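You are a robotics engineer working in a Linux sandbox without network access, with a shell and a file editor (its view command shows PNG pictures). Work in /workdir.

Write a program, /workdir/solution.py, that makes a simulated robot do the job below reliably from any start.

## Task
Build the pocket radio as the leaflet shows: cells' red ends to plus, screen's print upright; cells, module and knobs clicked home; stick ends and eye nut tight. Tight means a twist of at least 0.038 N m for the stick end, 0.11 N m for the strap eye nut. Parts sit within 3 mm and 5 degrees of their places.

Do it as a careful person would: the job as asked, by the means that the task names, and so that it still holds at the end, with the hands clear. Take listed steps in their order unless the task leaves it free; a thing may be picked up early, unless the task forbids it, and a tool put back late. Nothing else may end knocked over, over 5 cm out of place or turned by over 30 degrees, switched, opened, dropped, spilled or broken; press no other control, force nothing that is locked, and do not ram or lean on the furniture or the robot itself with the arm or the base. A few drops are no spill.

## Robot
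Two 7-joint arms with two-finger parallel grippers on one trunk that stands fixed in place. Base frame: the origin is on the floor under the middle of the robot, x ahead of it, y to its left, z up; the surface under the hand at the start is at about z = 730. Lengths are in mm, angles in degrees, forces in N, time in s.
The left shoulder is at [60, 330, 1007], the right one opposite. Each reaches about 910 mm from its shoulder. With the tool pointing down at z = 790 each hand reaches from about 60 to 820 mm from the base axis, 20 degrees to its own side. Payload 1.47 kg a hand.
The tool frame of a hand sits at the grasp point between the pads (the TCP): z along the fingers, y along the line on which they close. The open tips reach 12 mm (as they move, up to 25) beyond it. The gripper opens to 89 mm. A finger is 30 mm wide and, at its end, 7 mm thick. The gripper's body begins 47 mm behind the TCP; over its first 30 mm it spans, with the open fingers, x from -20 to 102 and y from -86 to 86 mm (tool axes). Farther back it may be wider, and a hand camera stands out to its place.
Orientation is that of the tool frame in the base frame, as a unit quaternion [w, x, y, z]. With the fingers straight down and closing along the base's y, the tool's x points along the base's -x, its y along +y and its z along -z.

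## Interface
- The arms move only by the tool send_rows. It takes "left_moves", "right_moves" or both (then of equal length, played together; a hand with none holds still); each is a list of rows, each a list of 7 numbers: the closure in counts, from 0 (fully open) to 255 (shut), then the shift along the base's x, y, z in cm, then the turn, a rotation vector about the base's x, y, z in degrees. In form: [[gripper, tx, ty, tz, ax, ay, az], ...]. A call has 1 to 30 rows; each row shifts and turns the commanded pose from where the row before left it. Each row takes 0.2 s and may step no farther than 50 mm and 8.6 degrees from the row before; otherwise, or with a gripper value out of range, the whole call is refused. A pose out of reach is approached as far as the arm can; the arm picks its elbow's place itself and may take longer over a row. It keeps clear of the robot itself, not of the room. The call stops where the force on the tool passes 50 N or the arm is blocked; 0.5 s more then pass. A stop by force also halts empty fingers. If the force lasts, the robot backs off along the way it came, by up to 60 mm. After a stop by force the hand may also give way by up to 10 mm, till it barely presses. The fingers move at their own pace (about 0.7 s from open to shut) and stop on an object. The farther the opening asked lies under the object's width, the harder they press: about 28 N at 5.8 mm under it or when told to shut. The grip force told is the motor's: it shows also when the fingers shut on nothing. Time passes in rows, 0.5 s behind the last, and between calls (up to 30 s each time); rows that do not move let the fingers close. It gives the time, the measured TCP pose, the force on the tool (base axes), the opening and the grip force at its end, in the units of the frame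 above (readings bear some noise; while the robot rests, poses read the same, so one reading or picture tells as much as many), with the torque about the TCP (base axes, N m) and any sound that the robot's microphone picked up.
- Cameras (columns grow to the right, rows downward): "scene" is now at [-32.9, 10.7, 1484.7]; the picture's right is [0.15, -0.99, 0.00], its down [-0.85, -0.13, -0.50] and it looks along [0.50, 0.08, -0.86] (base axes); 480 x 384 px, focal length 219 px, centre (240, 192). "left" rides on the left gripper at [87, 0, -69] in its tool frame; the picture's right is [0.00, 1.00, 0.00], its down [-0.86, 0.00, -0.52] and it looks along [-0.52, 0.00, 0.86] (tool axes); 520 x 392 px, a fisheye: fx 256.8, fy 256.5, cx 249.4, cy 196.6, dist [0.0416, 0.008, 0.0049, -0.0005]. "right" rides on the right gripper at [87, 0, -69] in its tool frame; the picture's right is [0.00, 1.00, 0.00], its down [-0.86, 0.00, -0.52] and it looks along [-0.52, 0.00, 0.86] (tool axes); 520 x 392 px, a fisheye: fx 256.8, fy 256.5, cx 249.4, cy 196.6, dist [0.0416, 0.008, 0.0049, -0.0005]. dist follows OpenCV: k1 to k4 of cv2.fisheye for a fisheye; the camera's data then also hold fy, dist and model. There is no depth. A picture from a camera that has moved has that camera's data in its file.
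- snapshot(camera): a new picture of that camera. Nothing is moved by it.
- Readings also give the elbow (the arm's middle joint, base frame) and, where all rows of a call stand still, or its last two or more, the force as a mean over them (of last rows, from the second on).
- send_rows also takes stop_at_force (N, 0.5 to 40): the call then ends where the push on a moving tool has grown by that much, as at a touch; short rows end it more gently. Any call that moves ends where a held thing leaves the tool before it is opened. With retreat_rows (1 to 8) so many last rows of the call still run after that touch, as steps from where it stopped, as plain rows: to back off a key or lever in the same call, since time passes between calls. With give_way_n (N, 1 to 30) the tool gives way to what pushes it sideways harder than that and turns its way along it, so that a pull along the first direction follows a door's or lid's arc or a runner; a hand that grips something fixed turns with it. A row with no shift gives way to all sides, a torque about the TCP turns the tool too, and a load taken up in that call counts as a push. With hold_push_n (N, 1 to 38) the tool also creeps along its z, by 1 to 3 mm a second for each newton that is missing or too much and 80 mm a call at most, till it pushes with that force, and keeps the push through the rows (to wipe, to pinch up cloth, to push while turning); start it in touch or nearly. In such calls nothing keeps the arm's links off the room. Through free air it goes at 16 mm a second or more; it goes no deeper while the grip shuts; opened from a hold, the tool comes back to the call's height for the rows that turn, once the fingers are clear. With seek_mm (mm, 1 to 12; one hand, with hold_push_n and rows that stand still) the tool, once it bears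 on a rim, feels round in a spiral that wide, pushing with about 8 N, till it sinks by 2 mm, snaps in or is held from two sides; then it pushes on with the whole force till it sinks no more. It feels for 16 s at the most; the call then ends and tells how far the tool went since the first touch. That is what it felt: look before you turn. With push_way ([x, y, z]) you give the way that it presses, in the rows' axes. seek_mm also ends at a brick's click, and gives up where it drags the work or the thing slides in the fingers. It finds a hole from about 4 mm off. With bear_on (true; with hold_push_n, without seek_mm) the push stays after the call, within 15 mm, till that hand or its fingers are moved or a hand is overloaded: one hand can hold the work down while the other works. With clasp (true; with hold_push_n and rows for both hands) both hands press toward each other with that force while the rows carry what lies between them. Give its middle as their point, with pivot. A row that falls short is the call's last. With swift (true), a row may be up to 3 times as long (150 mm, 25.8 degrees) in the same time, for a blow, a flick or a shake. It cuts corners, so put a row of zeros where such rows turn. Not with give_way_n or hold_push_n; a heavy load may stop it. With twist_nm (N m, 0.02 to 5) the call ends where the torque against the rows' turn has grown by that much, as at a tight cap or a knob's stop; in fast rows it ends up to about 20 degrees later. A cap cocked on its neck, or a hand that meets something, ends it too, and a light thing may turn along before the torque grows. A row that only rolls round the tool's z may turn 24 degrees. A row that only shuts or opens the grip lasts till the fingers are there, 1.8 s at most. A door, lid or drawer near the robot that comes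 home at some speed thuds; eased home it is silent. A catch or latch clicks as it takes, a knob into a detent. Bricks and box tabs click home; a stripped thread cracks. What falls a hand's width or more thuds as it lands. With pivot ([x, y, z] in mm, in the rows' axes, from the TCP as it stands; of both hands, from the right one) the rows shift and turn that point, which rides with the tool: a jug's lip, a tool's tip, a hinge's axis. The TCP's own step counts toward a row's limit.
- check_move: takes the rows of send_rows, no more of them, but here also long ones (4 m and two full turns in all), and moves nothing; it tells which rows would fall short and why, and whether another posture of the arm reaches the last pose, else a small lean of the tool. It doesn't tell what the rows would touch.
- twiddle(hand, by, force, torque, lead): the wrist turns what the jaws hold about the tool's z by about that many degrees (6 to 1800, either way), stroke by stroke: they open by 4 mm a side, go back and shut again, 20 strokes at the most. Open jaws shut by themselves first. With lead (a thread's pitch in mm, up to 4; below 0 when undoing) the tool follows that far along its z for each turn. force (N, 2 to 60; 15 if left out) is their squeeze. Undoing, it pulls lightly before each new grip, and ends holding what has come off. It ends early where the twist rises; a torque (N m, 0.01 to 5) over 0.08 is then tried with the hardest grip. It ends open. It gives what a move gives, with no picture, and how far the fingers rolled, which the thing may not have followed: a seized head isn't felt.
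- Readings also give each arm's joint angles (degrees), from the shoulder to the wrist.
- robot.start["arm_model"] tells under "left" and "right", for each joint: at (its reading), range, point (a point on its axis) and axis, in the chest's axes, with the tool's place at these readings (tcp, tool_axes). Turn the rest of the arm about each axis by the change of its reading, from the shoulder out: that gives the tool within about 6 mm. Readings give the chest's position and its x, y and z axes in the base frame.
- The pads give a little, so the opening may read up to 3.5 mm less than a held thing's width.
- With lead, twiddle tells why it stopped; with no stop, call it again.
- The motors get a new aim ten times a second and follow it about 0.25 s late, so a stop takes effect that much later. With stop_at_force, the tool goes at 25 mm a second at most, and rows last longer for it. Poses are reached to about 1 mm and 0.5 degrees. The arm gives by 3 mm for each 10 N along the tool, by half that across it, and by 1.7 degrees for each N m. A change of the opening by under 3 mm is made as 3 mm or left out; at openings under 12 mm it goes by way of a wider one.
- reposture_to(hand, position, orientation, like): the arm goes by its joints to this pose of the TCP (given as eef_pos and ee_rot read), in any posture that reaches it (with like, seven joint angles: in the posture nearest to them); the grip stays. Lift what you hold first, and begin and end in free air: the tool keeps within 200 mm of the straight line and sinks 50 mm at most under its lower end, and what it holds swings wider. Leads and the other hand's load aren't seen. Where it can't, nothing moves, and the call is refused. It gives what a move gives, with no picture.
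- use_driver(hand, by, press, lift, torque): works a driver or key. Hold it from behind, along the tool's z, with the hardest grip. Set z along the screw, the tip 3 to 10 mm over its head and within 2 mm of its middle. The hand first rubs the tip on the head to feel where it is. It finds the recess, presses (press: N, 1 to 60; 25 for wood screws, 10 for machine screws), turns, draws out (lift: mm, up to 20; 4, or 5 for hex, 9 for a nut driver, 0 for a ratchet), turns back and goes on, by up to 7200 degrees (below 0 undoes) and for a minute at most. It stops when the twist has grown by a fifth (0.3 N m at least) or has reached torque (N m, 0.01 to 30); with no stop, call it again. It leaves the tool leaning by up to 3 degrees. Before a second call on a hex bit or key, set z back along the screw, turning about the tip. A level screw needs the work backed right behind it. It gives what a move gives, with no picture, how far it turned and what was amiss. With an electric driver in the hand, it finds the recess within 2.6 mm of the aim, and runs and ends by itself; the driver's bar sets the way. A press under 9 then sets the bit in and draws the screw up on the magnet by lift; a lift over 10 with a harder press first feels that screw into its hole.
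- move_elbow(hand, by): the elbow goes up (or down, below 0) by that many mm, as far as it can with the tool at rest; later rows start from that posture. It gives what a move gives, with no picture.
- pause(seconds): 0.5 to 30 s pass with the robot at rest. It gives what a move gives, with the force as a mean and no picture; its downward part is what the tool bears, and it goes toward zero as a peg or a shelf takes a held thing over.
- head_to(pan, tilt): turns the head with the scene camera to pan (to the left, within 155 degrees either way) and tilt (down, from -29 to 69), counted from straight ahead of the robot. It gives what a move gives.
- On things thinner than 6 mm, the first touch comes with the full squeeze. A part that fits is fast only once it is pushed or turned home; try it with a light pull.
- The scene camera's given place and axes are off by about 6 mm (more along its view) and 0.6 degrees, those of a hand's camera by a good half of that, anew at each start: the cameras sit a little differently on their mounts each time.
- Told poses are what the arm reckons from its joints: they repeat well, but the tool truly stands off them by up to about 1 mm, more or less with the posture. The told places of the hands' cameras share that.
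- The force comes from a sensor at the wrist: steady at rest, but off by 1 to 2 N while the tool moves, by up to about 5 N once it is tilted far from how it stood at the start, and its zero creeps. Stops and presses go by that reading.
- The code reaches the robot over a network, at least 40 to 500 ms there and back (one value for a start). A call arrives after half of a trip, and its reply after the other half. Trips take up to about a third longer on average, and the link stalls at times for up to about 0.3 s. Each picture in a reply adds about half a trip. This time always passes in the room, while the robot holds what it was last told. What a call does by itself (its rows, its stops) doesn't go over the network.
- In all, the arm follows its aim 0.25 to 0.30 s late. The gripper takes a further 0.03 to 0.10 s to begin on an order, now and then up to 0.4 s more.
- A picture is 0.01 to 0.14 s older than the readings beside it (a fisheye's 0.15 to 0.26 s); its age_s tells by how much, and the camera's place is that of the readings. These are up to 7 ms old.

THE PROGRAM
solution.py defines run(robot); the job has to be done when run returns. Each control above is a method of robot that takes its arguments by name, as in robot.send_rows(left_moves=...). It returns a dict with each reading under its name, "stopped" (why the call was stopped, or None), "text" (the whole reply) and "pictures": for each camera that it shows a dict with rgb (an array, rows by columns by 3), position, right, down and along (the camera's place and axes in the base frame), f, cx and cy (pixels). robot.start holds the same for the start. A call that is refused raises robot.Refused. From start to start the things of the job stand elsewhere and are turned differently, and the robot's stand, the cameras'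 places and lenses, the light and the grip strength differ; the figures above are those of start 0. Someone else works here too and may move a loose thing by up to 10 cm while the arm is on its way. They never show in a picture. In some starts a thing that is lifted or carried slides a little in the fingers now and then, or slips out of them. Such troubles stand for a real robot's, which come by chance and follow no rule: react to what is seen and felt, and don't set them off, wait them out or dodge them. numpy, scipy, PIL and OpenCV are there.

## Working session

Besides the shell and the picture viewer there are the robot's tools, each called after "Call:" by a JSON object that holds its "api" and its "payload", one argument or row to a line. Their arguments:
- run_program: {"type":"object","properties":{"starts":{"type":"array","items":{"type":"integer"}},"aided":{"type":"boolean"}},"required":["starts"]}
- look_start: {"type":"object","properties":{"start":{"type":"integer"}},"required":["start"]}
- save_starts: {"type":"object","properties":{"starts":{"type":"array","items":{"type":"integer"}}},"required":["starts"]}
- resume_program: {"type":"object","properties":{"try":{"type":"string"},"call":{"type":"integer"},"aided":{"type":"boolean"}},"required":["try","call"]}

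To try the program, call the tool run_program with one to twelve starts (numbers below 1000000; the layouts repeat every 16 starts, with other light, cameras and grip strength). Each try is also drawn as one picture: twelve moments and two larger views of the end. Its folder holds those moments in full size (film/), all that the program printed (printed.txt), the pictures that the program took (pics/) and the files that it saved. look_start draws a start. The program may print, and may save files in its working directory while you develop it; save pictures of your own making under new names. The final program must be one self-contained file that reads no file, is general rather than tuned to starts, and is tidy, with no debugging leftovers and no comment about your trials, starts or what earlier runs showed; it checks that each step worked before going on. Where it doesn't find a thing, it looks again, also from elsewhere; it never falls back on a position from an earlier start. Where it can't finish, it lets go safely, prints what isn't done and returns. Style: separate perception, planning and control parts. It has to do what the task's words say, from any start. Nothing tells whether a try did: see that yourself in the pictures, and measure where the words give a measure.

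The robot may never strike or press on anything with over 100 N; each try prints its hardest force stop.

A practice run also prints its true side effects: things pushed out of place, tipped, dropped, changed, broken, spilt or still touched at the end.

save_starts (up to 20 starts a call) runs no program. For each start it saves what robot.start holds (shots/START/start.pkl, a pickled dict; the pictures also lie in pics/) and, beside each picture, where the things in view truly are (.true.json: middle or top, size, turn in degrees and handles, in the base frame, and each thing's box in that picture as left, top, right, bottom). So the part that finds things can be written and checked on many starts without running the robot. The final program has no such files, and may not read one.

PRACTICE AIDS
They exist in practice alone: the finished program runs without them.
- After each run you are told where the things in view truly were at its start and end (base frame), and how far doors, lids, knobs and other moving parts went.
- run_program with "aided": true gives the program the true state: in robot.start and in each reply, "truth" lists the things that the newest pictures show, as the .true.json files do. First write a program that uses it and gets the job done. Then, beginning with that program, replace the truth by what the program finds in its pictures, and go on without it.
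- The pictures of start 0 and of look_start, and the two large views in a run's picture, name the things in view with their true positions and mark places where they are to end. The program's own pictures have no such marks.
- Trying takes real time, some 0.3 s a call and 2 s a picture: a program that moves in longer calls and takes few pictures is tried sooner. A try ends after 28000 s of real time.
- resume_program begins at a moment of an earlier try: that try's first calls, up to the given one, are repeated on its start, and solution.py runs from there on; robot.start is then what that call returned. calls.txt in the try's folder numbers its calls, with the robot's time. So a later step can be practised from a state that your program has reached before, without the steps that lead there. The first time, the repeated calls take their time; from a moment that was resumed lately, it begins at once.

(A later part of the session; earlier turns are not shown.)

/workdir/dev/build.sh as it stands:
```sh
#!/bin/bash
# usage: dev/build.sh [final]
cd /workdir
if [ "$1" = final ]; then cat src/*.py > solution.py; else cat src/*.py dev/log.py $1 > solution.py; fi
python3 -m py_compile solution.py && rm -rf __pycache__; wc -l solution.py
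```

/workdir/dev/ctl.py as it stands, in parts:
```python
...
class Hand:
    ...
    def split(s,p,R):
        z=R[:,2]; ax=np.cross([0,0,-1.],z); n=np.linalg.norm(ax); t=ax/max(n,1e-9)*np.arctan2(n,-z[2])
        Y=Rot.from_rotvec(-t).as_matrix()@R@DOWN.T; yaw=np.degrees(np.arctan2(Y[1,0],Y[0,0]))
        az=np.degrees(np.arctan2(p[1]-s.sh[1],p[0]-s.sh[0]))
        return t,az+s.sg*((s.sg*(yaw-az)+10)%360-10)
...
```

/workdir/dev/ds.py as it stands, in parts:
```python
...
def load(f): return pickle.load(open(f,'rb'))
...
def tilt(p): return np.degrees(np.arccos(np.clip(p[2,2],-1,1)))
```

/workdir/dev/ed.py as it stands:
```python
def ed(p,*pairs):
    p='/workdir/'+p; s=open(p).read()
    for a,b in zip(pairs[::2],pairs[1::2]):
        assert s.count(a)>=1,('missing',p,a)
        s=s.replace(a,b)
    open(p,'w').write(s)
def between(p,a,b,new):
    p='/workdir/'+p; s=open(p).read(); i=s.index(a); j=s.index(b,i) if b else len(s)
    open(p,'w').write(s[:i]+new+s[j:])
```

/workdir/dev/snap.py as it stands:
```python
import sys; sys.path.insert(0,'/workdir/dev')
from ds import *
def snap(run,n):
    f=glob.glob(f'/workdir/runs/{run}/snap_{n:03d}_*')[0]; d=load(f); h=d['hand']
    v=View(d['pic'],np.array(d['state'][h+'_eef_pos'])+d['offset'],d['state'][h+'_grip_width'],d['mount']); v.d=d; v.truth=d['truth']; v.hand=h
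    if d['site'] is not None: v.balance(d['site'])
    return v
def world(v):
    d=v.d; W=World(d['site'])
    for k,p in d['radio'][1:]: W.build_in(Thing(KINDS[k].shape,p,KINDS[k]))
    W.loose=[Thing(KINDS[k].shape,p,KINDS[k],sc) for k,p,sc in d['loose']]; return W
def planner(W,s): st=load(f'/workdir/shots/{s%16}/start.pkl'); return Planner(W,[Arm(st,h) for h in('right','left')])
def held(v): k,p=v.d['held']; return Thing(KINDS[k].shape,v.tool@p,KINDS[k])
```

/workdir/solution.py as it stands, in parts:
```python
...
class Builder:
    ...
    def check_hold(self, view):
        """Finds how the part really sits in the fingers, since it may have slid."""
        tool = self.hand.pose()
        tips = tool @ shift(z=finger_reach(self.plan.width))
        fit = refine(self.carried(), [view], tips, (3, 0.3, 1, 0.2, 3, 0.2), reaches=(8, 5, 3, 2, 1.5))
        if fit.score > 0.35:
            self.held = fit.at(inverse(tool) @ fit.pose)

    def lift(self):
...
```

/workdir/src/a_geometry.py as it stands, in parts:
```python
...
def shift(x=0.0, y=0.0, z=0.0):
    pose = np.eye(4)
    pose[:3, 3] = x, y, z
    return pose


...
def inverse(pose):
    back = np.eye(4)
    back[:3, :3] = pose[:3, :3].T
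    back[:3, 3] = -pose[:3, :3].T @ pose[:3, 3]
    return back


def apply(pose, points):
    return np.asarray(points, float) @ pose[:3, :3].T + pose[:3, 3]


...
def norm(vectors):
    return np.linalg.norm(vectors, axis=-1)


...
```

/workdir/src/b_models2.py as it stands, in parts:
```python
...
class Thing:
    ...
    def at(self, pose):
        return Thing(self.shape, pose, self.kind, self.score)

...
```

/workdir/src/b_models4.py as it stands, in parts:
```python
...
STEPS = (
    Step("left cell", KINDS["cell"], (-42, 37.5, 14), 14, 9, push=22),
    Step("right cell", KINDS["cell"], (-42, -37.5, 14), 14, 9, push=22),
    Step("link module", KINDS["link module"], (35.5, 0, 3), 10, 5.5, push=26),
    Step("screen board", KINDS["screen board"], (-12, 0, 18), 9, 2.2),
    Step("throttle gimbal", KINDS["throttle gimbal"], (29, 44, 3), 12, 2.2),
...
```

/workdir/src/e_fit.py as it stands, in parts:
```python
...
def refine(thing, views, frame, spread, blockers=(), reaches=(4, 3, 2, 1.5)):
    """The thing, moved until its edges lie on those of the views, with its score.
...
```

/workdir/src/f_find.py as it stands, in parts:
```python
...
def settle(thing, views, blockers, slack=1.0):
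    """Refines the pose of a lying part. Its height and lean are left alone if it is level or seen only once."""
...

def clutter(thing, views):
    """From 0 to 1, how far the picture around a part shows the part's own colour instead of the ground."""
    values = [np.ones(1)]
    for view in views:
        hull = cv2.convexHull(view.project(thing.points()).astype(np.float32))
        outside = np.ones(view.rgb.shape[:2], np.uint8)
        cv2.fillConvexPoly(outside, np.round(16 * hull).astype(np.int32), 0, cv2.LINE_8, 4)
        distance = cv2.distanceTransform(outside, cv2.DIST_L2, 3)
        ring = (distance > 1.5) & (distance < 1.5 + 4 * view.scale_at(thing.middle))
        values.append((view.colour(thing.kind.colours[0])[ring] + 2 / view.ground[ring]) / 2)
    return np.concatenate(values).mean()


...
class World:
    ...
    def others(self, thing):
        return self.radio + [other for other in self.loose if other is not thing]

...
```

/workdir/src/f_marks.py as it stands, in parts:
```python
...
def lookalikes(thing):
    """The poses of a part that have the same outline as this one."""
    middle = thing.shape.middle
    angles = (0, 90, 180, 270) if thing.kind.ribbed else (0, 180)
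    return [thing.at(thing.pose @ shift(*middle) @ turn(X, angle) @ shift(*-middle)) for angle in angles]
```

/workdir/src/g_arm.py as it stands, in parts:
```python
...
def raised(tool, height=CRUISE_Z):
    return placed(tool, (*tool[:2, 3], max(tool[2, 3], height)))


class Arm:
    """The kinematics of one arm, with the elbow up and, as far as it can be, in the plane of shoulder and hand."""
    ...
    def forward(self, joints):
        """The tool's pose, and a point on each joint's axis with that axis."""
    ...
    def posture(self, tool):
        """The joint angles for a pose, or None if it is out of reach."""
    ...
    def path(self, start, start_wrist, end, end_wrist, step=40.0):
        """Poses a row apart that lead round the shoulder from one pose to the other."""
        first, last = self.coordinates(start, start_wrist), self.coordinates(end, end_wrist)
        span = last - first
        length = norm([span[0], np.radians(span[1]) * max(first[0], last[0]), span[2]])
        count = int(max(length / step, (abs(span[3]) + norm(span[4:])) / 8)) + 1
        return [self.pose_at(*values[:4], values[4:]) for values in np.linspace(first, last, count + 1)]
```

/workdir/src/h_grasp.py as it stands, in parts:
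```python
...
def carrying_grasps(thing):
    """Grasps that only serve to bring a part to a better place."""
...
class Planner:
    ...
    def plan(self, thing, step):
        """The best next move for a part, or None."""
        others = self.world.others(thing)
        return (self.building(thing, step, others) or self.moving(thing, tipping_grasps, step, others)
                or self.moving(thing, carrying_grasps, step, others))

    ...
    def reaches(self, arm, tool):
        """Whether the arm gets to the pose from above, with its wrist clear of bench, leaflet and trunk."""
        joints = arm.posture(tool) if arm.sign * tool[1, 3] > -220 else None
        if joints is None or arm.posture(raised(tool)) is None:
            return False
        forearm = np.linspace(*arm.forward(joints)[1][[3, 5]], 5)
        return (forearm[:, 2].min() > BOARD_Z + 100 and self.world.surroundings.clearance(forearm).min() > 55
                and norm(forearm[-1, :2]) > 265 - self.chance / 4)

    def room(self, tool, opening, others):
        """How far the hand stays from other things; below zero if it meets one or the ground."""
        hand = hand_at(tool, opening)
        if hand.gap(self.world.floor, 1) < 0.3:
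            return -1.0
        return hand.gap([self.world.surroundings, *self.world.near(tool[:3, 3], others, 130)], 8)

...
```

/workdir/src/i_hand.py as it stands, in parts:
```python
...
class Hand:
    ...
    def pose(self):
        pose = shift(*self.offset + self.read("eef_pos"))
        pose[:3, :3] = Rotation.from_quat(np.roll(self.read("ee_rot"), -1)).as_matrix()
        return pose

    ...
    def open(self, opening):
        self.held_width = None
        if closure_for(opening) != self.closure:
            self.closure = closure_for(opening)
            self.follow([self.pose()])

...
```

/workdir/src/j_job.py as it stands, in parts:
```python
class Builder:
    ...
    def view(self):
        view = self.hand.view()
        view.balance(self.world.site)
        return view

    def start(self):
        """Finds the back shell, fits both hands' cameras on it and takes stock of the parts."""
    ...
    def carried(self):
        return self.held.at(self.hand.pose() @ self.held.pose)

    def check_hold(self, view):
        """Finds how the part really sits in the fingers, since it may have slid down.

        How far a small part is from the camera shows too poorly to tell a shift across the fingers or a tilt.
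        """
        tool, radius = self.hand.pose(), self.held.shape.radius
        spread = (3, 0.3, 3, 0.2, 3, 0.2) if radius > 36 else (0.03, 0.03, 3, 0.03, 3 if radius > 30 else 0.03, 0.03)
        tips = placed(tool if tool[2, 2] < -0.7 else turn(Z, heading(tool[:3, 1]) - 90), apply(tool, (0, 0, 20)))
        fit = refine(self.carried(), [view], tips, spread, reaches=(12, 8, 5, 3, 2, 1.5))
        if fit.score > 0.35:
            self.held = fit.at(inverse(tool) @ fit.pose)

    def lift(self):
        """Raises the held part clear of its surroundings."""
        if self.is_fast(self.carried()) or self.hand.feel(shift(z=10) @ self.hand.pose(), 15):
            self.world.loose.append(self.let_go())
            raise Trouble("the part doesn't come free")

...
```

```bash
cd /workdir && python - <<'E'
import sys; sys.path.insert(0,'dev')
from ed import *
between('src/j_job.py','        tool, radius = self.hand.pose(), self.held.shape.radius','    def lift(self)','''        tool = self.hand.pose()
        fit = fit_in_hand(self.carried(), view)
        if fit.score > 0.35:
            self.held = fit.at(inverse(tool) @ fit.pose)

''')
ed('src/j_job.py','''        """Finds how the part really sits in the fingers, since it may have slid down.

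        How far a small part is from the camera shows too poorly to tell a shift across the fingers or a tilt.
        """
        tool = self.hand.pose()
''','''        """Finds how the part really sits in the fingers, since it may have slid."""
''','inverse(tool) @ fit.pose','inverse(view.tool) @ fit.pose')
ed('src/f_find.py','def clutter(thing, views):','''def fit_in_hand(thing, view):
    """The pose of a held part. Of a small one, the view tells only how far it has slid down."""
    radius = thing.shape.radius
    spread = (3, 0.3, 2, 0.2, 3, 0.2) if radius > 36 else (0.03, 0.03, 2, 0.03, 3 if radius > 30 else 0.03, 0.03)
    fits = [refine(thing.at(shift(z=-slide) @ thing.pose), [view], view.tool @ shift(z=20), spread, reaches=(8, 5, 3, 2, 1.5))
            for slide in (0, 3, 6, 9, -3)]
    return max(fits, key=lambda fit: fit.score - 0.006 * norm(fit.middle - thing.middle))


def clutter(thing, views):''')
E
OMP_NUM_THREADS=1 python dev/test_hold.py 015
```

```text
('cell', 0) 18 prior [ 0.5  0.1 -0.3] [1.  0.5 1.7] fit [ 0.5  0.1 -0.4] [1.  0.5 1. ] tilt 2.7  big: [('34', 30, [1.6, -0.4, -1.6]), ('36', 58, [4.0, 0.1, -3.5]), ('38', 23, [0.2, -0.7, 1.1]), ('39', 23, [0.0, -0.8, -1.5])]
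('cell', -6) 18 prior [ 0.5  0.1 -0.3] [1.  0.5 1.7] fit [ 0.5  0.1 -0.6] [1.  0.5 1. ] tilt 3.1  big: [('32', 29, [1.6, -0.1, -1.7]), ('34', 30, [1.6, -0.4, -1.6]), ('36', 58, [4.0, 0.1, -3.5]), ('39', 23, [0.2, -0.8, -1.7])]
('link module', 0) 7 prior [0.1 0.1 0.8] [0.6 0.3 0.2] fit [0.1 0.1 1. ] [0.5 0.3 0.4] tilt 1.4  big: []
('link module', -6) 7 prior [0.1 0.1 0.8] [0.6 0.3 0.2] fit [0.1 0.  1. ] [0.6 0.3 0.5] tilt 1.4  big: []
('screen board', 0) 7 prior [-0.4  0.1 -0.8] [0.4 0.5 1.6] fit [-0.  0.  0.] [0.5 0.5 0.4] tilt 7.1  big: []
('screen board', -6) 7 prior [-0.4  0.1 -0.8] [0.4 0.5 1.6] fit [-0.  0.  0.] [0.5 0.5 0.4] tilt 7.1  big: []
('throttle gimbal', 0) 7 prior [-0.3 -0.2 -0.6] [0.4 0.2 2.1] fit [-0.5 -0.3  0.5] [0.3 0.2 0.3] tilt 1.6  big: []
('throttle gimbal', -6) 7 prior [-0.3 -0.2 -0.6] [0.4 0.2 2.1] fit [-0.5 -0.3  0.5] [0.3 0.2 0.3] tilt 1.5  big: []
('pitch gimbal', 0) 6 prior [-0.3 -0.   0.3] [0.4 0.3 0.2] fit [-0.5 -0.2  0.4] [0.3 0.2 0.3] tilt 1.3  big: []
('pitch gimbal', -6) 6 prior [-0.3 -0.   0.3] [0.4 0.3 0.2] fit [-0.5 -0.2  0.4] [0.3 0.2 0.3] tilt 1.3  big: []
('face shell', 0) 6 prior [ 0.1  0.6 -0.6] [0.4 1.3 1.6] fit [0.1 0.  0.2] [0.4 0.3 0.5] tilt 1.2  big: []
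('face shell', -6) 6 prior [ 0.1  0.6 -0.6] [0.4 1.3 1.6] fit [0.1 0.  0.2] [0.4 0.3 0.5] tilt 1.2  big: []
('eye nut', 0) 8 prior [-0.3 -0.1  0.9] [0.6 0.3 0.8] fit [-0.3 -0.1  0.6] [0.6 0.4 0.9] tilt 90.0  big: [('32', 78, [0.5, -0.3, -0.9]), ('39', 65, [-1.1, 0.6, 2.0])]
('eye nut', -6) 8 prior [-0.3 -0.1  0.9] [0.6 0.3 0.8] fit [-0.3  0.   0.5] [0.6 0.5 0.9] tilt 90.0  big: [('32', 78, [0.5, -0.3, -0.9]), ('35', 77, [-0.7, -0.5, 1.9]), ('39', 65, [-1.1, 1.1, 2.0])]
('knob', 0) 13 prior [-0.2 -0.1  0.5] [0.5 0.4 0.5] fit [-0.2 -0.1  0.4] [0.5 0.4 0.4] tilt 1.1  big: []
('knob', -6) 13 prior [-0.2 -0.1  0.5] [0.5 0.4 0.5] fit [-0.2 -0.1  0.3] [0.5 0.4 0.5] tilt 1.1  big: []
('stick end', 0) 9 prior [-0.5 -0.2  0.4] [0.5 0.5 0.4] fit [-0.5 -0.2  0.1] [0.5 0.5 0.6] tilt 90.2  big: []
('stick end', -6) 9 prior [-0.5 -0.2  0.4] [0.5 0.5 0.4] fit [-0.5 -0.2 -0. ] [0.5 0.5 0.7] tilt 90.2  big: []
```

```bash
cd /workdir && cat > dev/test_cell.py <<'E'
import sys; sys.path.insert(0,'/workdir/dev')
from snap import *
for run in sorted(glob.glob('/workdir/runs/'+sys.argv[1]+'*')):
    was=False
    for f in sorted(glob.glob(run+'/snap_*'))[18:48]:
        n=int(os.path.basename(f)[5:8])
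        d=load(f); first=d['held'] is not None and not was and d['held'][0]=='cell'; was=d['held'] is not None
        if first:
            v=snap(os.path.basename(run),n); t=held(v); h=snap(os.path.basename(run),n-1)
            near=lambda v,p:min((np.array(u['centre']) for u in v.truth if u['name']=='lithium cell'),key=lambda c:norm(c-p))
            W=world(h); p=min((u for u in W.loose if u.kind.name=='cell'),key=lambda u:norm(u.middle-h.tool[:3,3])); fit=settle(p,[h],W.others(p),2.0)
            c=near(h,p.middle); s=np.sign(h.tool[:3,0]@p.pose[:3,1])
            L=[l for l in open(run+'/log.txt')]; i=[k for k,l in enumerate(L) if f'check_hold p{n} ' in l]
            hs=[l.split('height')[1].split()[0] for l in L[i[0]:i[0]+9] if 'height' in l] if i else ''
            T=[l.split(' T ')[1].split(']')[0] for l in L[i[0]:i[0]+9] if ' T [' in l] if i else ''
            print(run[-2:],n,v.hand[0],'camside %+d'%s,'locate %.1f hover %.1f held %.1f'%((p.middle-c)@p.pose[:3,1],(fit.middle-c)@p.pose[:3,1],(t.middle-near(v,t.middle))@t.pose[:3,1]),hs[:2],T[:2])
E
OMP_NUM_THREADS=1 python dev/test_cell.py 015
```

```text
32 23 l camside -1 locate -0.4 hover -0.3 held -0.4 ['6.4'] ['[-0.05, -0.01, 0.01', '[0.02, 0.15, -0.03']
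32 29 l camside +1 locate 0.2 hover 0.3 held 1.8 ['13.1', '7.4'] ['[-0.06, 0.05, 0.01', '[0.0, 0.01, -0.02']
33 23 l camside +1 locate 0.3 hover 0.2 held 0.5 ['12.8', '7.7'] ['[-0.05, 0.03, 0.0', '[0.0, 0.03, -0.02']
33 30 l camside -1 locate -0.9 hover -0.5 held -0.1 ['7.0'] ['[0.03, 0.0, -0.05', '[0.16, 0.22, 0.0']
34 23 l camside +1 locate -0.3 hover -0.0 held 0.0 ['12.8', '7.6'] ['[0.1, -0.04, 0.01', '[0.15, -0.01, 0.0']
34 30 l camside +1 locate -0.1 hover 0.1 held 1.5 ['13.2', '7.7'] ['[0.1, -0.03, 0.01', '[0.13, -0.02, 0.0']
35 23 l camside -1 locate -0.9 hover -0.8 held -0.4 ['6.6'] ['[-0.07, 0.04, 0.0', '[0.03, 0.18, -0.01']
35 29 l camside +1 locate 0.9 hover 0.6 held -0.8 ['6.6'] ['[-0.05, 0.06, -0.01', '[0.17, 0.19, 0.0']
36 23 l camside +1 locate -0.1 hover 0.1 held 0.6 ['13.7', '7.6'] ['[-0.04, 0.02, 0.0', '[0.0, -0.02, -0.01']
36 35 l camside +1 locate -0.2 hover -0.2 held 0.3 ['14.4', '14.2'] ['[-0.04, -0.01, -0.02', '[-0.09, -0.09, 0.04']
36 47 l camside -1 locate 0.1 hover 0.1 held 0.5 ['-2.7', '-5.6'] ['[0.16, 0.15, -0.01', '[-0.02, 0.0, 0.0']
37 26 l camside +1 locate -0.2 hover -0.1 held 0.7 ['13.2', '7.6'] ['[-0.02, -0.03, 0.0', '[0.03, -0.04, 0.0']
37 33 l camside -1 locate -0.1 hover -0.4 held 0.6 ['6.4'] ['[0.0, -0.03, 0.0', '[0.12, 0.19, -0.06']
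38 23 l camside -1 locate 0.3 hover 0.4 held -0.2 ['6.1'] ['[-0.04, 0.03, 0.0', '[0.03, 0.15, -0.02']
38 29 l camside -1 locate -0.5 hover -0.1 held 0.1 ['13.7', '10.1'] ['[-0.03, -0.09, 0.02', '[-0.06, -0.09, 0.0']
39 23 l camside +1 locate 0.8 hover 0.6 held 0.2 ['7.4'] ['[0.02, 0.05, 0.01', '[0.17, 0.22, -0.01']
39 29 l camside -1 locate 0.8 hover 0.7 held -0.6 ['6.8'] ['[0.0, 0.04, -0.02', '[0.15, 0.18, -0.03']
```

```bash
cd /workdir && python - <<'E'
import sys; sys.path.insert(0,'dev')
from ed import *
ed('src/b_models4.py','(-42, 37.5, 14)','(-42, 37.85, 14)','(-42, -37.5, 14)','(-42, -37.15, 14)')
E
(OMP_NUM_THREADS=1 python dev/test_plan.py 0 > /tmp/p0 2>&1 & OMP_NUM_THREADS=1 python dev/test_plan.py 1 > /tmp/p1 2>&1; wait); cut -c1-250 /tmp/p0 /tmp/p1; dev/build.sh; python -m pyflakes solution.py 2>&1 | head
```

```text
[(array([-170.,   -9.,    6.]), np.float64(90.0), [])] [442.99  25.21]
0 L L R R R R L ltL L R ltL ! t 2
2 L lsL R R R R L rsrtR R L ltL rsrtR t 3
4 L L L R R R L ltL R R lsltL ltL t 2
6 L L10 rsrtR R R R L lsltL L rsR rtR lsltL t 4
8 L L R R R R L rtR R R ltL ltL t 2
10 L L R R R R L rtR R L lsltL ltL t 2
12 L lsL R R R R L rsrtR R L rtR rtR t 2
14 L L10 R R R R L ltL L R lsltL ltR t 2
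1 L L L R R R L lsltL L R rtR lsltL t 2
3 L7 L R R R R L ltL L R rtR ltL t 2
5 L L L R R L L lsltL R R rtR ltL t 2
7 L L L R R R L rtR R R lsltL ltL t 2
9 L lsL R R R R L rtR R L rsrtR ltR t 4
11 L L R R R L L lsltL L R lsltL ltL t 3
13 L L10 R R10 R R L rtR R lsL ltL ltR t 2
15 L R R R R R L ltL R lsL ltL ltR t 2
1954 solution.py
python3.13: No module named pyflakes
```

```bash
cd /workdir && cat > /tmp/t.py <<'E'
import sys; sys.path.insert(0,'/workdir/dev')
from snap import *
v=snap('015_start32',98); W=world(v); P=planner(W,32)
t=min(W.loose,key=lambda t:norm(t.middle-(273,16,747)))
for o in lookalikes(t):
    W.loose=[o]+[u for u in W.loose if norm(u.middle-t.middle)>3]
    p=P.plan(o,STEPS[-1]); print(p and (p.arm.side,p.end[2,2],p.end[:3,3]))
for g,w in carrying_grasps(t)[:8]:
    print(g[:3,3],round(w),'%.1f'%P.room(g,w+10,W.others(t)),[(P.reaches(a,g),None if a.posture(g) is None else (norm(a.forward(a.posture(g))[1][5,:2]).round(),a.posture(raised(g)) is not None)) for a in P.arms])
E
OMP_NUM_THREADS=1 python /tmp/t.py
```

```text
('left', np.float64(-0.35836794954530055), array([397.5 , 188.3 , 765.22]))
None
[272.88  15.82 768.28] 13 5.2 [(np.False_, (np.float64(238.0), True)), (np.False_, (np.float64(243.0), True))]
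[264.73  12.64 768.28] 13 5.2 [(np.False_, (np.float64(232.0), True)), (np.False_, (np.float64(236.0), True))]
[281.03  19.   768.28] 13 5.2 [(np.False_, (np.float64(245.0), True)), (np.False_, (np.float64(250.0), True))]
[272.88  15.82 768.37] 18 5.2 [(np.False_, (np.float64(238.0), True)), (np.False_, (np.float64(243.0), True))]
[275.15  10.   768.37] 18 5.2 [(np.False_, (np.float64(241.0), True)), (np.False_, (np.float64(244.0), True))]
[270.61  21.64 768.37] 18 5.2 [(np.False_, (np.float64(236.0), True)), (np.False_, (np.float64(243.0), True))]
[272.88  15.82 768.28] 13 5.2 [(np.False_, (np.float64(238.0), True)), (np.False_, (np.float64(243.0), True))]
[281.03  19.   768.28] 13 5.2 [(np.False_, (np.float64(245.0), True)), (np.False_, (np.float64(250.0), True))]
```

```bash
cd /workdir && cat > /tmp/t.py <<'E'
import sys; sys.path.insert(0,'/workdir/dev')
from snap import *
st=load('/workdir/shots/0/start.pkl'); A={h:Arm(st,h) for h in('left','right')}
rows=[]
for f in glob.glob('/workdir/runs/015*/snap_*'):
    d=load(f); h=d['hand']
    if h=='scene': continue
    j=np.array(d['state'][h+'_joint angles']); pose,pts,ax=A[h].forward(j)
    rows.append((round(norm(pts[5,:2])),round(norm(pts[6,:2])),round(pts[5,2]),f.split('/')[3][-2:],f.split('/')[4][5:8],j.round().astype(int).tolist()))
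for r in sorted(rows)[:16]: print(r)
E
OMP_NUM_THREADS=1 python /tmp/t.py
```

```text
(240, 275, 1084, '32', '097', [56, 0, 2, 141, 0, 39, -80])
(240, 276, 1084, '32', '096', [58, 0, 0, 140, 0, 40, -160])
(257, 282, 1085, '34', '021', [38, -16, 12, 157, 5, 39, -84])
(260, 280, 1040, '34', '022', [47, -8, 2, 160, 0, 28, 19])
(262, 281, 1084, '34', '020', [50, -16, 0, 158, 0, 39, -160])
(263, 254, 1025, '38', '046', [38, -22, 13, 175, -18, 15, -124])
(266, 257, 1023, '38', '040', [37, -22, 13, 176, -17, 14, -127])
(267, 258, 1025, '38', '047', [37, -20, 12, 174, -20, 14, -123])
(269, 261, 1024, '38', '041', [37, -21, 11, 175, -19, 14, -128])
(269, 298, 1047, '32', '147', [50, 8, 4, 139, -13, 46, -26])
(270, 295, 1085, '32', '082', [34, -21, 13, 161, 7, 40, -85])
(270, 298, 1047, '32', '129', [49, 8, 5, 138, -13, 47, -26])
(270, 299, 1048, '32', '111', [50, 8, 4, 138, -13, 46, -26])
(271, 300, 1047, '32', '138', [46, 8, 7, 138, -14, 47, -26])
(272, 300, 1047, '32', '102', [46, 8, 7, 139, -13, 46, -26])
(272, 300, 1047, '32', '156', [47, 8, 7, 138, -13, 47, -26])
```

```bash
cd /workdir && python - <<'E'
import sys; sys.path.insert(0,'dev')
from ed import *
ed('src/h_grasp.py','norm(forearm[-1, :2]) > 265 - self.chance / 4','norm(apply(tool, (0, 0, -250))[:2]) > 262 - self.chance / 4')
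E
cat > /tmp/t2.py <<'E'
import sys; sys.path.insert(0,'/workdir/dev')
from snap import *
for n in (41,47): v=snap('015_start38',n); print(norm(apply(v.tool@shift(z=41),(0,0,-250))[:2]))
E
OMP_NUM_THREADS=1 python /tmp/t2.py; (OMP_NUM_THREADS=1 python dev/test_plan.py 0 > /tmp/p0 2>&1 & OMP_NUM_THREADS=1 python dev/test_plan.py 1 > /tmp/p1 2>&1; wait); cut -c1-250 /tmp/p0 /tmp/p1; dev/build.sh
```

```text
250.0584413193025
246.28096856355916
0 L L R R R R L ltL L R rsrtR ltL t 2
2 L L R R R R L rsrtR R L ltL rsrtR t 2
4 L L L R R R L ltL R R lsltL ltL t 2
6 L L10 rt10R R R R L lsltL L rsR rtR lsltL t 3
8 L L R R R R L rtR R R ltL ltL t 2
10 L L R R R R L rtR R L lsltL ltL t 2
12 L lsL R R R R L rsrtR R L rtR rtR t 3
14 L L10 R R R R L ltL L R lsltL ltR t 2
1 L L L R R R L lsltL L R rtR lsltL t 2
3 L7 L R R R R L ltL L R rtR ltL t 2
5 L L L R R L L lsltL R R rtR ltL t 2
7 L L L R R R L rtR R R lsltL ltL t 2
9 L lsL R R R R L rtR R L rsrtR ltR t 3
11 L L R R R L L lsltL L R lsltL ltL t 3
13 L L10 R R10 R R L rtR R lsL ltL ltR t 3
15 L R R R R R L ltL R lsL ltL ltR t 2
1954 solution.py
```

Call:
{"api": "run_program", "payload": {
  "starts": [36,37,40,41,42,43,44,45,46,47],
  "aided": true
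}}

```text
start 36: the program ran to its end; ended at 1374 s after 631 calls; force stops 0; side effects: none; picture: runs/016_start36/film.png
truly, at the start (base frame, mm): screen board middle [622.0, -287.0, 754.0], turned 96.0 degrees; throttle gimbal middle [535.0, -313.0, 761.0], turned -72.0 degrees; pitch gimbal middle [586.0, -130.0, 765.0], turned 89.0 degrees; radio face shell middle [525.0, 251.0, 760.0], turned -35.0 degrees; lithium cell middle [368.0, 197.0, 750.0], turned -174.0 degrees; lithium cell middle [393.0, 39.0, 750.0], turned -143.0 degrees; link module middle [433.0, -22.0, 754.0], turned -118.0 degrees; stick end middle [350.0, 346.0, 736.0], turned -45.0 degrees; trim knob middle [525.0, -83.0, 747.0], turned 162.0 degrees; stick end middle [368.0, 88.0, 747.0], turned 100.0 degrees; trim knob middle [450.0, -187.0, 747.0], turned -57.0 degrees; strap eye nut middle [373.0, 140.0, 749.0], turned -5.0 degrees; radio building board middle [508.0, 25.0, 739.0], turned -90.0 degrees; radio back shell middle [543.0, 25.0, 768.0], turned -90.0 degrees
truly, at the end (base frame, mm): screen board middle [531.0, 25.0, 772.0], turned -90.0 degrees; throttle gimbal middle [572.0, 70.0, 768.0], turned -90.0 degrees; pitch gimbal middle [572.0, -18.0, 768.0], turned 91.0 degrees; radio face shell middle [543.0, 26.0, 768.0], turned -90.0 degrees; stick end middle [572.0, -18.0, 794.0], turned -66.0 degrees; trim knob middle [531.0, -19.0, 783.0], turned 161.0 degrees; stick end middle [572.0, 70.0, 794.0], turned 78.0 degrees; trim knob middle [531.0, 69.0, 783.0], turned -25.0 degrees; strap eye nut middle [552.0, 26.0, 799.0], turned 72.0 degrees; power plug middle [590.0, 566.0, 736.0], turned -90.0 degrees; video plug middle [632.0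, 600.0, 736.0], turned -90.0 degrees
right stick end: the part lies where it can't be gripped.
right stick end: the part lies where it can't be gripped.
The radio is built.

start 37: the program ran to its end; ended at 754 s after 442 calls; force stops 0; side effects: none; picture: runs/016_start37/film.png
truly, at the start (base frame, mm): screen board middle [398.0, -258.0, 754.0], turned 160.0 degrees; throttle gimbal middle [551.0, -293.0, 765.0], turned 105.0 degrees; pitch gimbal middle [579.0, 145.0, 765.0], turned 17.0 degrees; radio face shell middle [527.0, 305.0, 760.0], turned 72.0 degrees; lithium cell middle [321.0, 217.0, 750.0], turned 32.0 degrees; lithium cell middle [321.0, 151.0, 750.0], turned 16.0 degrees; link module middle [442.0, 161.0, 754.0], turned 161.0 degrees; stick end middle [400.0, 233.0, 747.0], turned 43.0 degrees; trim knob middle [477.0, -289.0, 747.0], turned 139.0 degrees; stick end middle [332.0, 0.0, 747.0], turned -58.0 degrees; trim knob middle [332.0, -187.0, 747.0], turned -6.0 degrees; strap eye nut middle [299.0, 303.0, 737.0], turned -167.0 degrees; radio back shell middle [493.0, 25.0, 768.0], turned -90.0 degrees; radio building board middle [458.0, 25.0, 739.0], turned -90.0 degrees; radio leaflet middle [765.0, -20.0, 863.0], turned -92.0 degrees; scrap tray middle [688.0, 340.0, 742.0], turned -90.0 degrees
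truly, at the end (base frame, mm): screen board middle [481.0, 25.0, 772.0], turned -90.0 degrees; throttle gimbal middle [522.0, 69.0, 768.0], turned -180.0 degrees; pitch gimbal middle [522.0, -19.0, 768.0], turned -1.0 degrees; radio face shell middle [492.0, 26.0, 768.0], turned -90.0 degrees; stick end middle [400.0, 233.0, 747.0], turned 43.0 degrees; trim knob middle [477.0, -289.0, 747.0], turned 139.0 degrees; strap eye nut middle [299.0, 303.0, 737.0], turned -167.0 degrees; power plug middle [540.0, 566.0, 736.0], turned -90.0 degrees; video plug middle [582.0, 600.0, 736.0], turned -90.0 degrees; power plug middle [624.0, 566.0, 736.0], turned -90.0 degrees
eye nut: the part lies where it can't be gripped.
eye nut: the part lies where it can't be gripped.
eye nut: the part lies where it can't be gripped.
eye nut: the part lies where it can't be gripped.
eye nut: the part lies where it can't be gripped.
eye nut: the part lies where it can't be gripped.
eye nut: the part lies where it can't be gripped.
eye nut: the part lies where it can't be gripped.
eye nut: the part lies where it can't be gripped.
eye nut: the part lies where it can't be gripped.
eye nut: the part lies where it can't be gripped.
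eye nut: the part lies where it can't be gripped.
eye nut: the part lies where it can't be gripped.
eye nut: the part lies where it can't be gripped.
eye nut: the part lies where it can't be gripped.
eye nut: the part lies where it can't be gripped.
eye nut: the part lies where it can't be gripped.
eye nut: the part lies where it can't be gripped.
eye nut: the part lies where it can't be gripped.
eye nut: the part lies where it can't be gripped.
Stopped, as the eye nut couldn't be put in. Not done: eye nut, left knob, right knob, left stick end, right stick end.

start 40: the program ran to its end; ended at 898 s after 574 calls; force stops 0; side effects: none; picture: runs/016_start40/film.png
truly, at the start (base frame, mm): screen board middle [482.0, -230.0, 754.0], turned -70.0 degrees; throttle gimbal middle [679.0, -311.0, 761.0], turned 89.0 degrees; pitch gimbal middle [673.0, -163.0, 765.0], turned -19.0 degrees; radio face shell middle [613.0, 265.0, 760.0], turned 31.0 degrees; lithium cell middle [428.0, 259.0, 750.0], turned -106.0 degrees; lithium cell middle [474.0, 4.0, 750.0], turned -137.0 degrees; link module middle [576.0, -263.0, 754.0], turned 58.0 degrees; stick end middle [414.0, 86.0, 747.0], turned -58.0 degrees; trim knob middle [499.0, -76.0, 747.0], turned -117.0 degrees; stick end middle [451.0, 142.0, 747.0], turned -78.0 degrees; trim knob middle [464.0, 59.0, 747.0], turned -145.0 degrees; strap eye nut middle [545.0, -174.0, 749.0], turned -135.0 degrees; radio building board middle [558.0, 25.0, 739.0], turned -90.0 degrees; radio back shell middle [593.0, 25.0, 768.0], turned -90.0 degrees
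truly, at the end (base frame, mm): screen board middle [443.0, -256.0, 751.0], turned -61.0 degrees; throttle gimbal middle [679.0, -312.0, 761.0], turned 90.0 degrees; pitch gimbal middle [673.0, -163.0, 765.0], turned -19.0 degrees; radio face shell middle [613.0, 265.0, 760.0], turned 31.0 degrees; lithium cell middle [551.0, 63.0, 755.0], turned -90.0 degrees; lithium cell middle [551.0, -12.0, 755.0], turned -90.0 degrees; link module middle [629.0, 25.0, 757.0], turned 90.0 degrees; stick end middle [414.0, 86.0, 747.0], turned -58.0 degrees; stick end middle [451.0, 142.0, 747.0], turned -78.0 degrees; trim knob middle [464.0, 59.0, 747.0], turned -145.0 degrees; power plug middle [640.0, 566.0, 736.0], turned -90.0 degrees
screen board: the part slipped out of the fingers.
screen board: the part isn't where it was expected.
screen board: the part wasn't found.
screen board: the part wasn't found.
screen board: the part wasn't found.
screen board: the fingers closed to 12.8 mm instead of 21.
screen board: the fingers closed to 12.8 mm instead of 21.
screen board: the fingers closed to 12.8 mm instead of 21.
screen board: the part is no longer in its place.
screen board: the fingers closed to 13.2 mm instead of 21.
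screen board: the fingers closed to 12.8 mm instead of 21.
screen board: the fingers closed to 13.2 mm instead of 21.
screen board: the fingers closed to 12.8 mm instead of 21.
screen board: the part is no longer in its place.
screen board: the fingers closed to 13.2 mm instead of 21.
screen board: the fingers closed to 12.8 mm instead of 21.
screen board: the fingers closed to 13.2 mm instead of 21.
screen board: the fingers closed to 13.2 mm instead of 21.
screen board: the fingers closed to 13.2 mm instead of 21.
screen board: the fingers closed to 12.8 mm instead of 21.
Stopped, as the screen board couldn't be put in. Not done: screen board, throttle gimbal, pitch gimbal, face shell, eye nut, left knob, right knob, left stick end, right stick end.

start 41: the program ran to its end; ended at 1706 s after 983 calls; force stops 0; side effects: none; picture: runs/016_start41/film.png
truly, at the start (base frame, mm): screen board middle [563.0, -309.0, 758.0], turned 51.0 degrees; throttle gimbal middle [707.0, -317.0, 765.0], turned 81.0 degrees; pitch gimbal middle [706.0, -247.0, 765.0], turned 26.0 degrees; radio face shell middle [646.0, 299.0, 760.0], turned 110.0 degrees; lithium cell middle [645.0, 77.0, 750.0], turned -179.0 degrees; lithium cell middle [485.0, 288.0, 750.0], turned 46.0 degrees; link module middle [468.0, -211.0, 754.0], turned 116.0 degrees; stick end middle [655.0, -139.0, 747.0], turned 87.0 degrees; trim knob middle [479.0, 140.0, 747.0], turned 65.0 degrees; stick end middle [477.0, 72.0, 747.0], turned -4.0 degrees; trim knob middle [512.0, -215.0, 747.0], turned -23.0 degrees; strap eye nut middle [544.0, -155.0, 749.0], turned -164.0 degrees; radio building board middle [608.0, -25.0, 739.0], turned -90.0 degrees; radio back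 shell middle [643.0, -25.0, 768.0], turned -90.0 degrees; radio leaflet middle [907.0, -63.0, 863.0], turned -97.0 degrees
truly, at the end (base frame, mm): screen board middle [631.0, -25.0, 772.0], turned -89.0 degrees; throttle gimbal middle [672.0, 20.0, 768.0], turned 90.0 degrees; pitch gimbal middle [673.0, -68.0, 768.0], turned 0.0 degrees; radio face shell middle [623.0, -57.0, 782.0], turned -44.0 degrees; lithium cell middle [601.0, -62.0, 755.0], turned -90.0 degrees; lithium cell middle [601.0, 13.0, 755.0], turned -90.0 degrees; link module middle [679.0, -24.0, 757.0], turned 90.0 degrees; trim knob middle [479.0, 140.0, 747.0], turned 65.0 degrees; stick end middle [477.0, 72.0, 747.0], turned -4.0 degrees
face shell: the part didn't go into its seat.
face shell: the part didn't go into its seat.
face shell: the part slipped out of the fingers.
face shell: the part didn't go into its seat.
face shell: the part didn't go into its seat.
face shell: the part didn't go into its seat.
face shell: the part slipped out of the fingers.
face shell: the part isn't where it was expected.
face shell: the part wasn't found.
face shell: the part wasn't found.
face shell: the part wasn't found.
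face shell: the part wasn't found.
face shell: the part wasn't found.
face shell: the part wasn't found.
face shell: the part wasn't found.
face shell: the part wasn't found.
face shell: the part wasn't found.
face shell: the part wasn't found.
face shell: the part wasn't found.
Stopped, as the face shell couldn't be put in. Not done: face shell, eye nut, left knob, right knob, left stick end, right stick end.

start 42: the program ran to its end; ended at 1171 s after 578 calls; force stops 0; side effects: none; picture: runs/016_start42/film.png
truly, at the start (base frame, mm): screen board middle [481.0, -39.0, 754.0], turned 3.0 degrees; throttle gimbal middle [599.0, -266.0, 760.0], turned 89.0 degrees; pitch gimbal middle [586.0, -123.0, 765.0], turned -105.0 degrees; radio face shell middle [539.0, 261.0, 760.0], turned -80.0 degrees; lithium cell middle [359.0, 144.0, 750.0], turned -20.0 degrees; lithium cell middle [367.0, 309.0, 750.0], turned -4.0 degrees; link module middle [503.0, -231.0, 754.0], turned 3.0 degrees; stick end middle [393.0, 370.0, 747.0], turned 1.0 degrees; trim knob middle [385.0, 236.0, 747.0], turned -28.0 degrees; stick end middle [381.0, 204.0, 747.0], turned -13.0 degrees; trim knob middle [477.0, -163.0, 747.0], turned -110.0 degrees; strap eye nut middle [403.0, -82.0, 749.0], turned -176.0 degrees; radio building board middle [508.0, 75.0, 739.0], turned -90.0 degrees; radio back shell middle [543.0, 75.0, 768.0], turned -90.0 degrees; scrap tray middle [738.0, 390.0, 742.0], turned -90.0 degrees; power plug middle [590.0, 616.0, 736.0], turned -90.0 degrees
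truly, at the end (base frame, mm): screen board middle [530.0, 76.0, 772.0], turned -90.0 degrees; throttle gimbal middle [572.0, 120.0, 768.0], turned 91.0 degrees; pitch gimbal middle [572.0, 32.0, 768.0], turned -89.0 degrees; radio face shell middle [543.0, 76.0, 768.0], turned -90.0 degrees; stick end middle [572.0, 32.0, 794.0], turned 54.0 degrees; trim knob middle [530.0, 32.0, 783.0], turned -56.0 degrees; stick end middle [572.0, 120.0, 794.0], turned 54.0 degrees; trim knob middle [530.0, 120.0, 783.0], turned -80.0 degrees; strap eye nut middle [552.0, 76.0, 799.0], turned -88.0 degrees
The radio is built.

start 43: the program ran to its end; ended at 1320 s after 641 calls; force stops 0; side effects: none; picture: runs/016_start43/film.png
truly, at the start (base frame, mm): screen board middle [329.0, -252.0, 754.0], turned -104.0 degrees; throttle gimbal middle [399.0, -295.0, 765.0], turned 56.0 degrees; pitch gimbal middle [580.0, 105.0, 765.0], turned -104.0 degrees; radio face shell middle [514.0, 296.0, 760.0], turned -164.0 degrees; lithium cell middle [380.0, 283.0, 750.0], turned -94.0 degrees; lithium cell middle [299.0, 161.0, 748.0], turned -5.0 degrees; link module middle [435.0, -145.0, 754.0], turned -173.0 degrees; stick end middle [461.0, 102.0, 747.0], turned 175.0 degrees; trim knob middle [514.0, 143.0, 747.0], turned -118.0 degrees; stick end middle [404.0, 142.0, 747.0], turned 167.0 degrees; trim knob middle [578.0, -333.0, 747.0], turned -108.0 degrees; strap eye nut middle [283.0, 274.0, 737.0], turned -163.0 degrees; radio back shell middle [493.0, -25.0, 768.0], turned -90.0 degrees; radio building board middle [458.0, -25.0, 739.0], turned -90.0 degrees; radio leaflet middle [757.0, -67.0, 863.0], turned -96.0 degrees; scrap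 tray middle [688.0, 290.0, 742.0], turned -90.0 degrees
truly, at the end (base frame, mm): screen board middle [481.0, -25.0, 772.0], turned -90.0 degrees; throttle gimbal middle [522.0, 20.0, 768.0], turned 1.0 degrees; pitch gimbal middle [522.0, -68.0, 768.0], turned -89.0 degrees; radio face shell middle [493.0, -24.0, 768.0], turned -90.0 degrees; stick end middle [522.0, 20.0, 794.0], turned 21.0 degrees; trim knob middle [480.0, 19.0, 783.0], turned -123.0 degrees; stick end middle [522.0, -68.0, 794.0], turned 76.0 degrees; trim knob middle [481.0, -69.0, 783.0], turned -80.0 degrees; strap eye nut middle [502.0, -24.0, 799.0], turned 134.0 degrees; power plug middle [540.0, 516.0, 736.0], turned -90.0 degrees; video plug middle [582.0, 550.0, 736.0], turned -90.0 degrees; power plug middle [624.0, 516.0, 736.0], turned -90.0 degrees; video plug middle [666.0, 550.0, 736.0], turned -90.0 degrees
eye nut: the part lies where it can't be gripped.
eye nut: the part lies where it can't be gripped.
right stick end: the arm fell short.
The radio is built.

start 44: the program ran to its end; ended at 1366 s after 639 calls; force stops 0; side effects: none; picture: runs/016_start44/film.png
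truly, at the start (base frame, mm): screen board middle [374.0, -15.0, 754.0], turned -89.0 degrees; throttle gimbal middle [534.0, -290.0, 765.0], turned 120.0 degrees; pitch gimbal middle [613.0, -103.0, 765.0], turned -75.0 degrees; radio face shell middle [530.0, 258.0, 760.0], turned -32.0 degrees; lithium cell middle [343.0, 285.0, 739.0], turned -90.0 degrees; lithium cell middle [502.0, 137.0, 750.0], turned 0.0 degrees; link module middle [417.0, -66.0, 754.0], turned 98.0 degrees; stick end middle [392.0, -134.0, 747.0], turned 65.0 degrees; trim knob middle [371.0, 154.0, 747.0], turned -65.0 degrees; stick end middle [413.0, -218.0, 747.0], turned -146.0 degrees; trim knob middle [648.0, -277.0, 747.0], turned 25.0 degrees; strap eye nut middle [471.0, -77.0, 749.0], turned 128.0 degrees; radio back shell middle [543.0, 25.0, 768.0], turned -90.0 degrees; radio building board middle [508.0, 25.0, 739.0], turned -90.0 degrees; radio leaflet middle [832.0, -15.0, 863.0], turned -86.0 degrees
truly, at the end (base frame, mm): screen board middle [531.0, 26.0, 772.0], turned -90.0 degrees; throttle gimbal middle [572.0, 69.0, 768.0], turned 91.0 degrees; pitch gimbal middle [572.0, -19.0, 768.0], turned -89.0 degrees; radio face shell middle [543.0, 25.0, 768.0], turned -90.0 degrees; stick end middle [572.0, 69.0, 794.0], turned -69.0 degrees; trim knob middle [531.0, -18.0, 783.0], turned -60.0 degrees; trim knob middle [531.0, 70.0, 783.0], turned 54.0 degrees; strap eye nut middle [552.0, 25.0, 799.0], turned -104.0 degrees; power plug middle [674.0, 566.0, 736.0], turned -90.0 degrees
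link module: the part is no longer in its place.
The radio is built.

start 45: the program ran to its end; ended at 1827 s after 896 calls; force stops 0; side effects: none; picture: runs/016_start45/film.png
truly, at the start (base frame, mm): screen board middle [435.0, -221.0, 743.0], turned -89.0 degrees; throttle gimbal middle [540.0, -196.0, 765.0], turned 74.0 degrees; pitch gimbal middle [690.0, -221.0, 765.0], turned 85.0 degrees; radio face shell middle [691.0, 235.0, 760.0], turned 93.0 degrees; lithium cell middle [552.0, -27.0, 750.0], turned -85.0 degrees; lithium cell middle [479.0, 127.0, 750.0], turned -18.0 degrees; link module middle [488.0, -85.0, 754.0], turned -4.0 degrees; stick end middle [596.0, 217.0, 747.0], turned 19.0 degrees; trim knob middle [594.0, 75.0, 747.0], turned -82.0 degrees; stick end middle [469.0, 214.0, 747.0], turned 27.0 degrees; trim knob middle [562.0, -126.0, 747.0], turned -81.0 degrees; strap eye nut middle [542.0, -277.0, 749.0], turned -174.0 degrees; radio building board middle [608.0, -25.0, 739.0], turned -90.0 degrees; radio back shell middle [643.0, -25.0, 768.0], turned -90.0 degrees
truly, at the end (base frame, mm): throttle gimbal middle [672.0, 19.0, 768.0], turned 91.0 degrees; pitch gimbal middle [672.0, -69.0, 768.0], turned 91.0 degrees; radio face shell middle [643.0, -25.0, 768.0], turned -90.0 degrees; stick end middle [672.0, -69.0, 794.0], turned 82.0 degrees; trim knob middle [631.0, -69.0, 783.0], turned -108.0 degrees; stick end middle [672.0, 19.0, 794.0], turned -159.0 degrees; trim knob middle [631.0, 19.0, 783.0], turned -83.0 degrees
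screen board: the fingers met something beside the part.
screen board: the fingers met something beside the part.
screen board: the fingers met something beside the part.
screen board: the fingers met something beside the part.
face shell: the part wasn't found.
face shell: the part wasn't found.
face shell: the part wasn't found.
face shell: the part wasn't found.
face shell: the part wasn't found.
face shell: the part wasn't found.
face shell: the part wasn't found.
face shell: the part wasn't found.
face shell: the part wasn't found.
eye nut: the part lies where it can't be gripped.
The radio is built.

start 46: the program ran to its end; ended at 1403 s after 681 calls; force stops 0; side effects: none; picture: runs/016_start46/film.png
truly, at the start (base frame, mm): screen board middle [627.0, -325.0, 754.0], turned 151.0 degrees; throttle gimbal middle [758.0, -370.0, 760.0], turned -160.0 degrees; pitch gimbal middle [686.0, -219.0, 765.0], turned -24.0 degrees; radio face shell middle [680.0, 283.0, 760.0], turned -78.0 degrees; lithium cell middle [491.0, 321.0, 739.0], turned 163.0 degrees; lithium cell middle [549.0, 271.0, 750.0], turned 171.0 degrees; link module middle [550.0, -237.0, 754.0], turned 80.0 degrees; stick end middle [548.0, 112.0, 747.0], turned 107.0 degrees; trim knob middle [468.0, -141.0, 747.0], turned -96.0 degrees; stick end middle [420.0, 207.0, 736.0], turned 42.0 degrees; trim knob middle [502.0, 14.0, 747.0], turned 141.0 degrees; strap eye nut middle [668.0, 111.0, 749.0], turned 77.0 degrees; radio building board middle [608.0, -25.0, 739.0], turned -90.0 degrees; radio back shell middle [643.0, -25.0, 768.0], turned -90.0 degrees
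truly, at the end (base frame, mm): screen board middle [631.0, -25.0, 772.0], turned -89.0 degrees; throttle gimbal middle [672.0, 19.0, 768.0], turned -179.0 degrees; pitch gimbal middle [672.0, -69.0, 768.0], turned 1.0 degrees; radio face shell middle [644.0, -24.0, 768.0], turned -90.0 degrees; stick end middle [672.0, -69.0, 794.0], turned 18.0 degrees; trim knob middle [631.0, 19.0, 783.0], turned 144.0 degrees
link module: the part is no longer in its place.
The radio is built.

start 47: the program ran to its end; ended at 1354 s after 630 calls; force stops 0; side effects: none; picture: runs/016_start47/film.png
truly, at the start (base frame, mm): screen board middle [657.0, -462.0, 751.0], turned 96.0 degrees; throttle gimbal middle [422.0, -379.0, 765.0], turned -169.0 degrees; pitch gimbal middle [648.0, -160.0, 765.0], turned 83.0 degrees; radio face shell middle [592.0, 153.0, 760.0], turned 97.0 degrees; lithium cell middle [386.0, 101.0, 750.0], turned -109.0 degrees; lithium cell middle [367.0, -96.0, 750.0], turned -154.0 degrees; link module middle [615.0, -356.0, 754.0], turned -149.0 degrees; stick end middle [489.0, 102.0, 747.0], turned 103.0 degrees; trim knob middle [448.0, 135.0, 747.0], turned 97.0 degrees; stick end middle [546.0, 24.0, 747.0], turned -158.0 degrees; trim knob middle [476.0, -334.0, 747.0], turned -127.0 degrees; strap eye nut middle [432.0, -81.0, 749.0], turned -165.0 degrees; radio building board middle [508.0, -125.0, 739.0], turned -90.0 degrees; radio back shell middle [543.0, -125.0, 768.0], turned -90.0 degrees; radio leaflet middle [811.0, -166.0, 863.0], turned -91.0 degrees
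truly, at the end (base frame, mm): screen board middle [531.0, -126.0, 772.0], turned -89.0 degrees; throttle gimbal middle [572.0, -81.0, 768.0], turned -179.0 degrees; pitch gimbal middle [572.0, -169.0, 768.0], turned 1.0 degrees; radio face shell middle [543.0, -126.0, 768.0], turned -90.0 degrees; stick end middle [572.0, -81.0, 794.0], turned 129.0 degrees; stick end middle [572.0, -169.0, 794.0], turned 36.0 degrees; trim knob middle [531.0, -82.0, 783.0], turned -95.0 degrees; power plug middle [590.0, 416.0, 736.0], turned -90.0 degrees
The radio is built.
```

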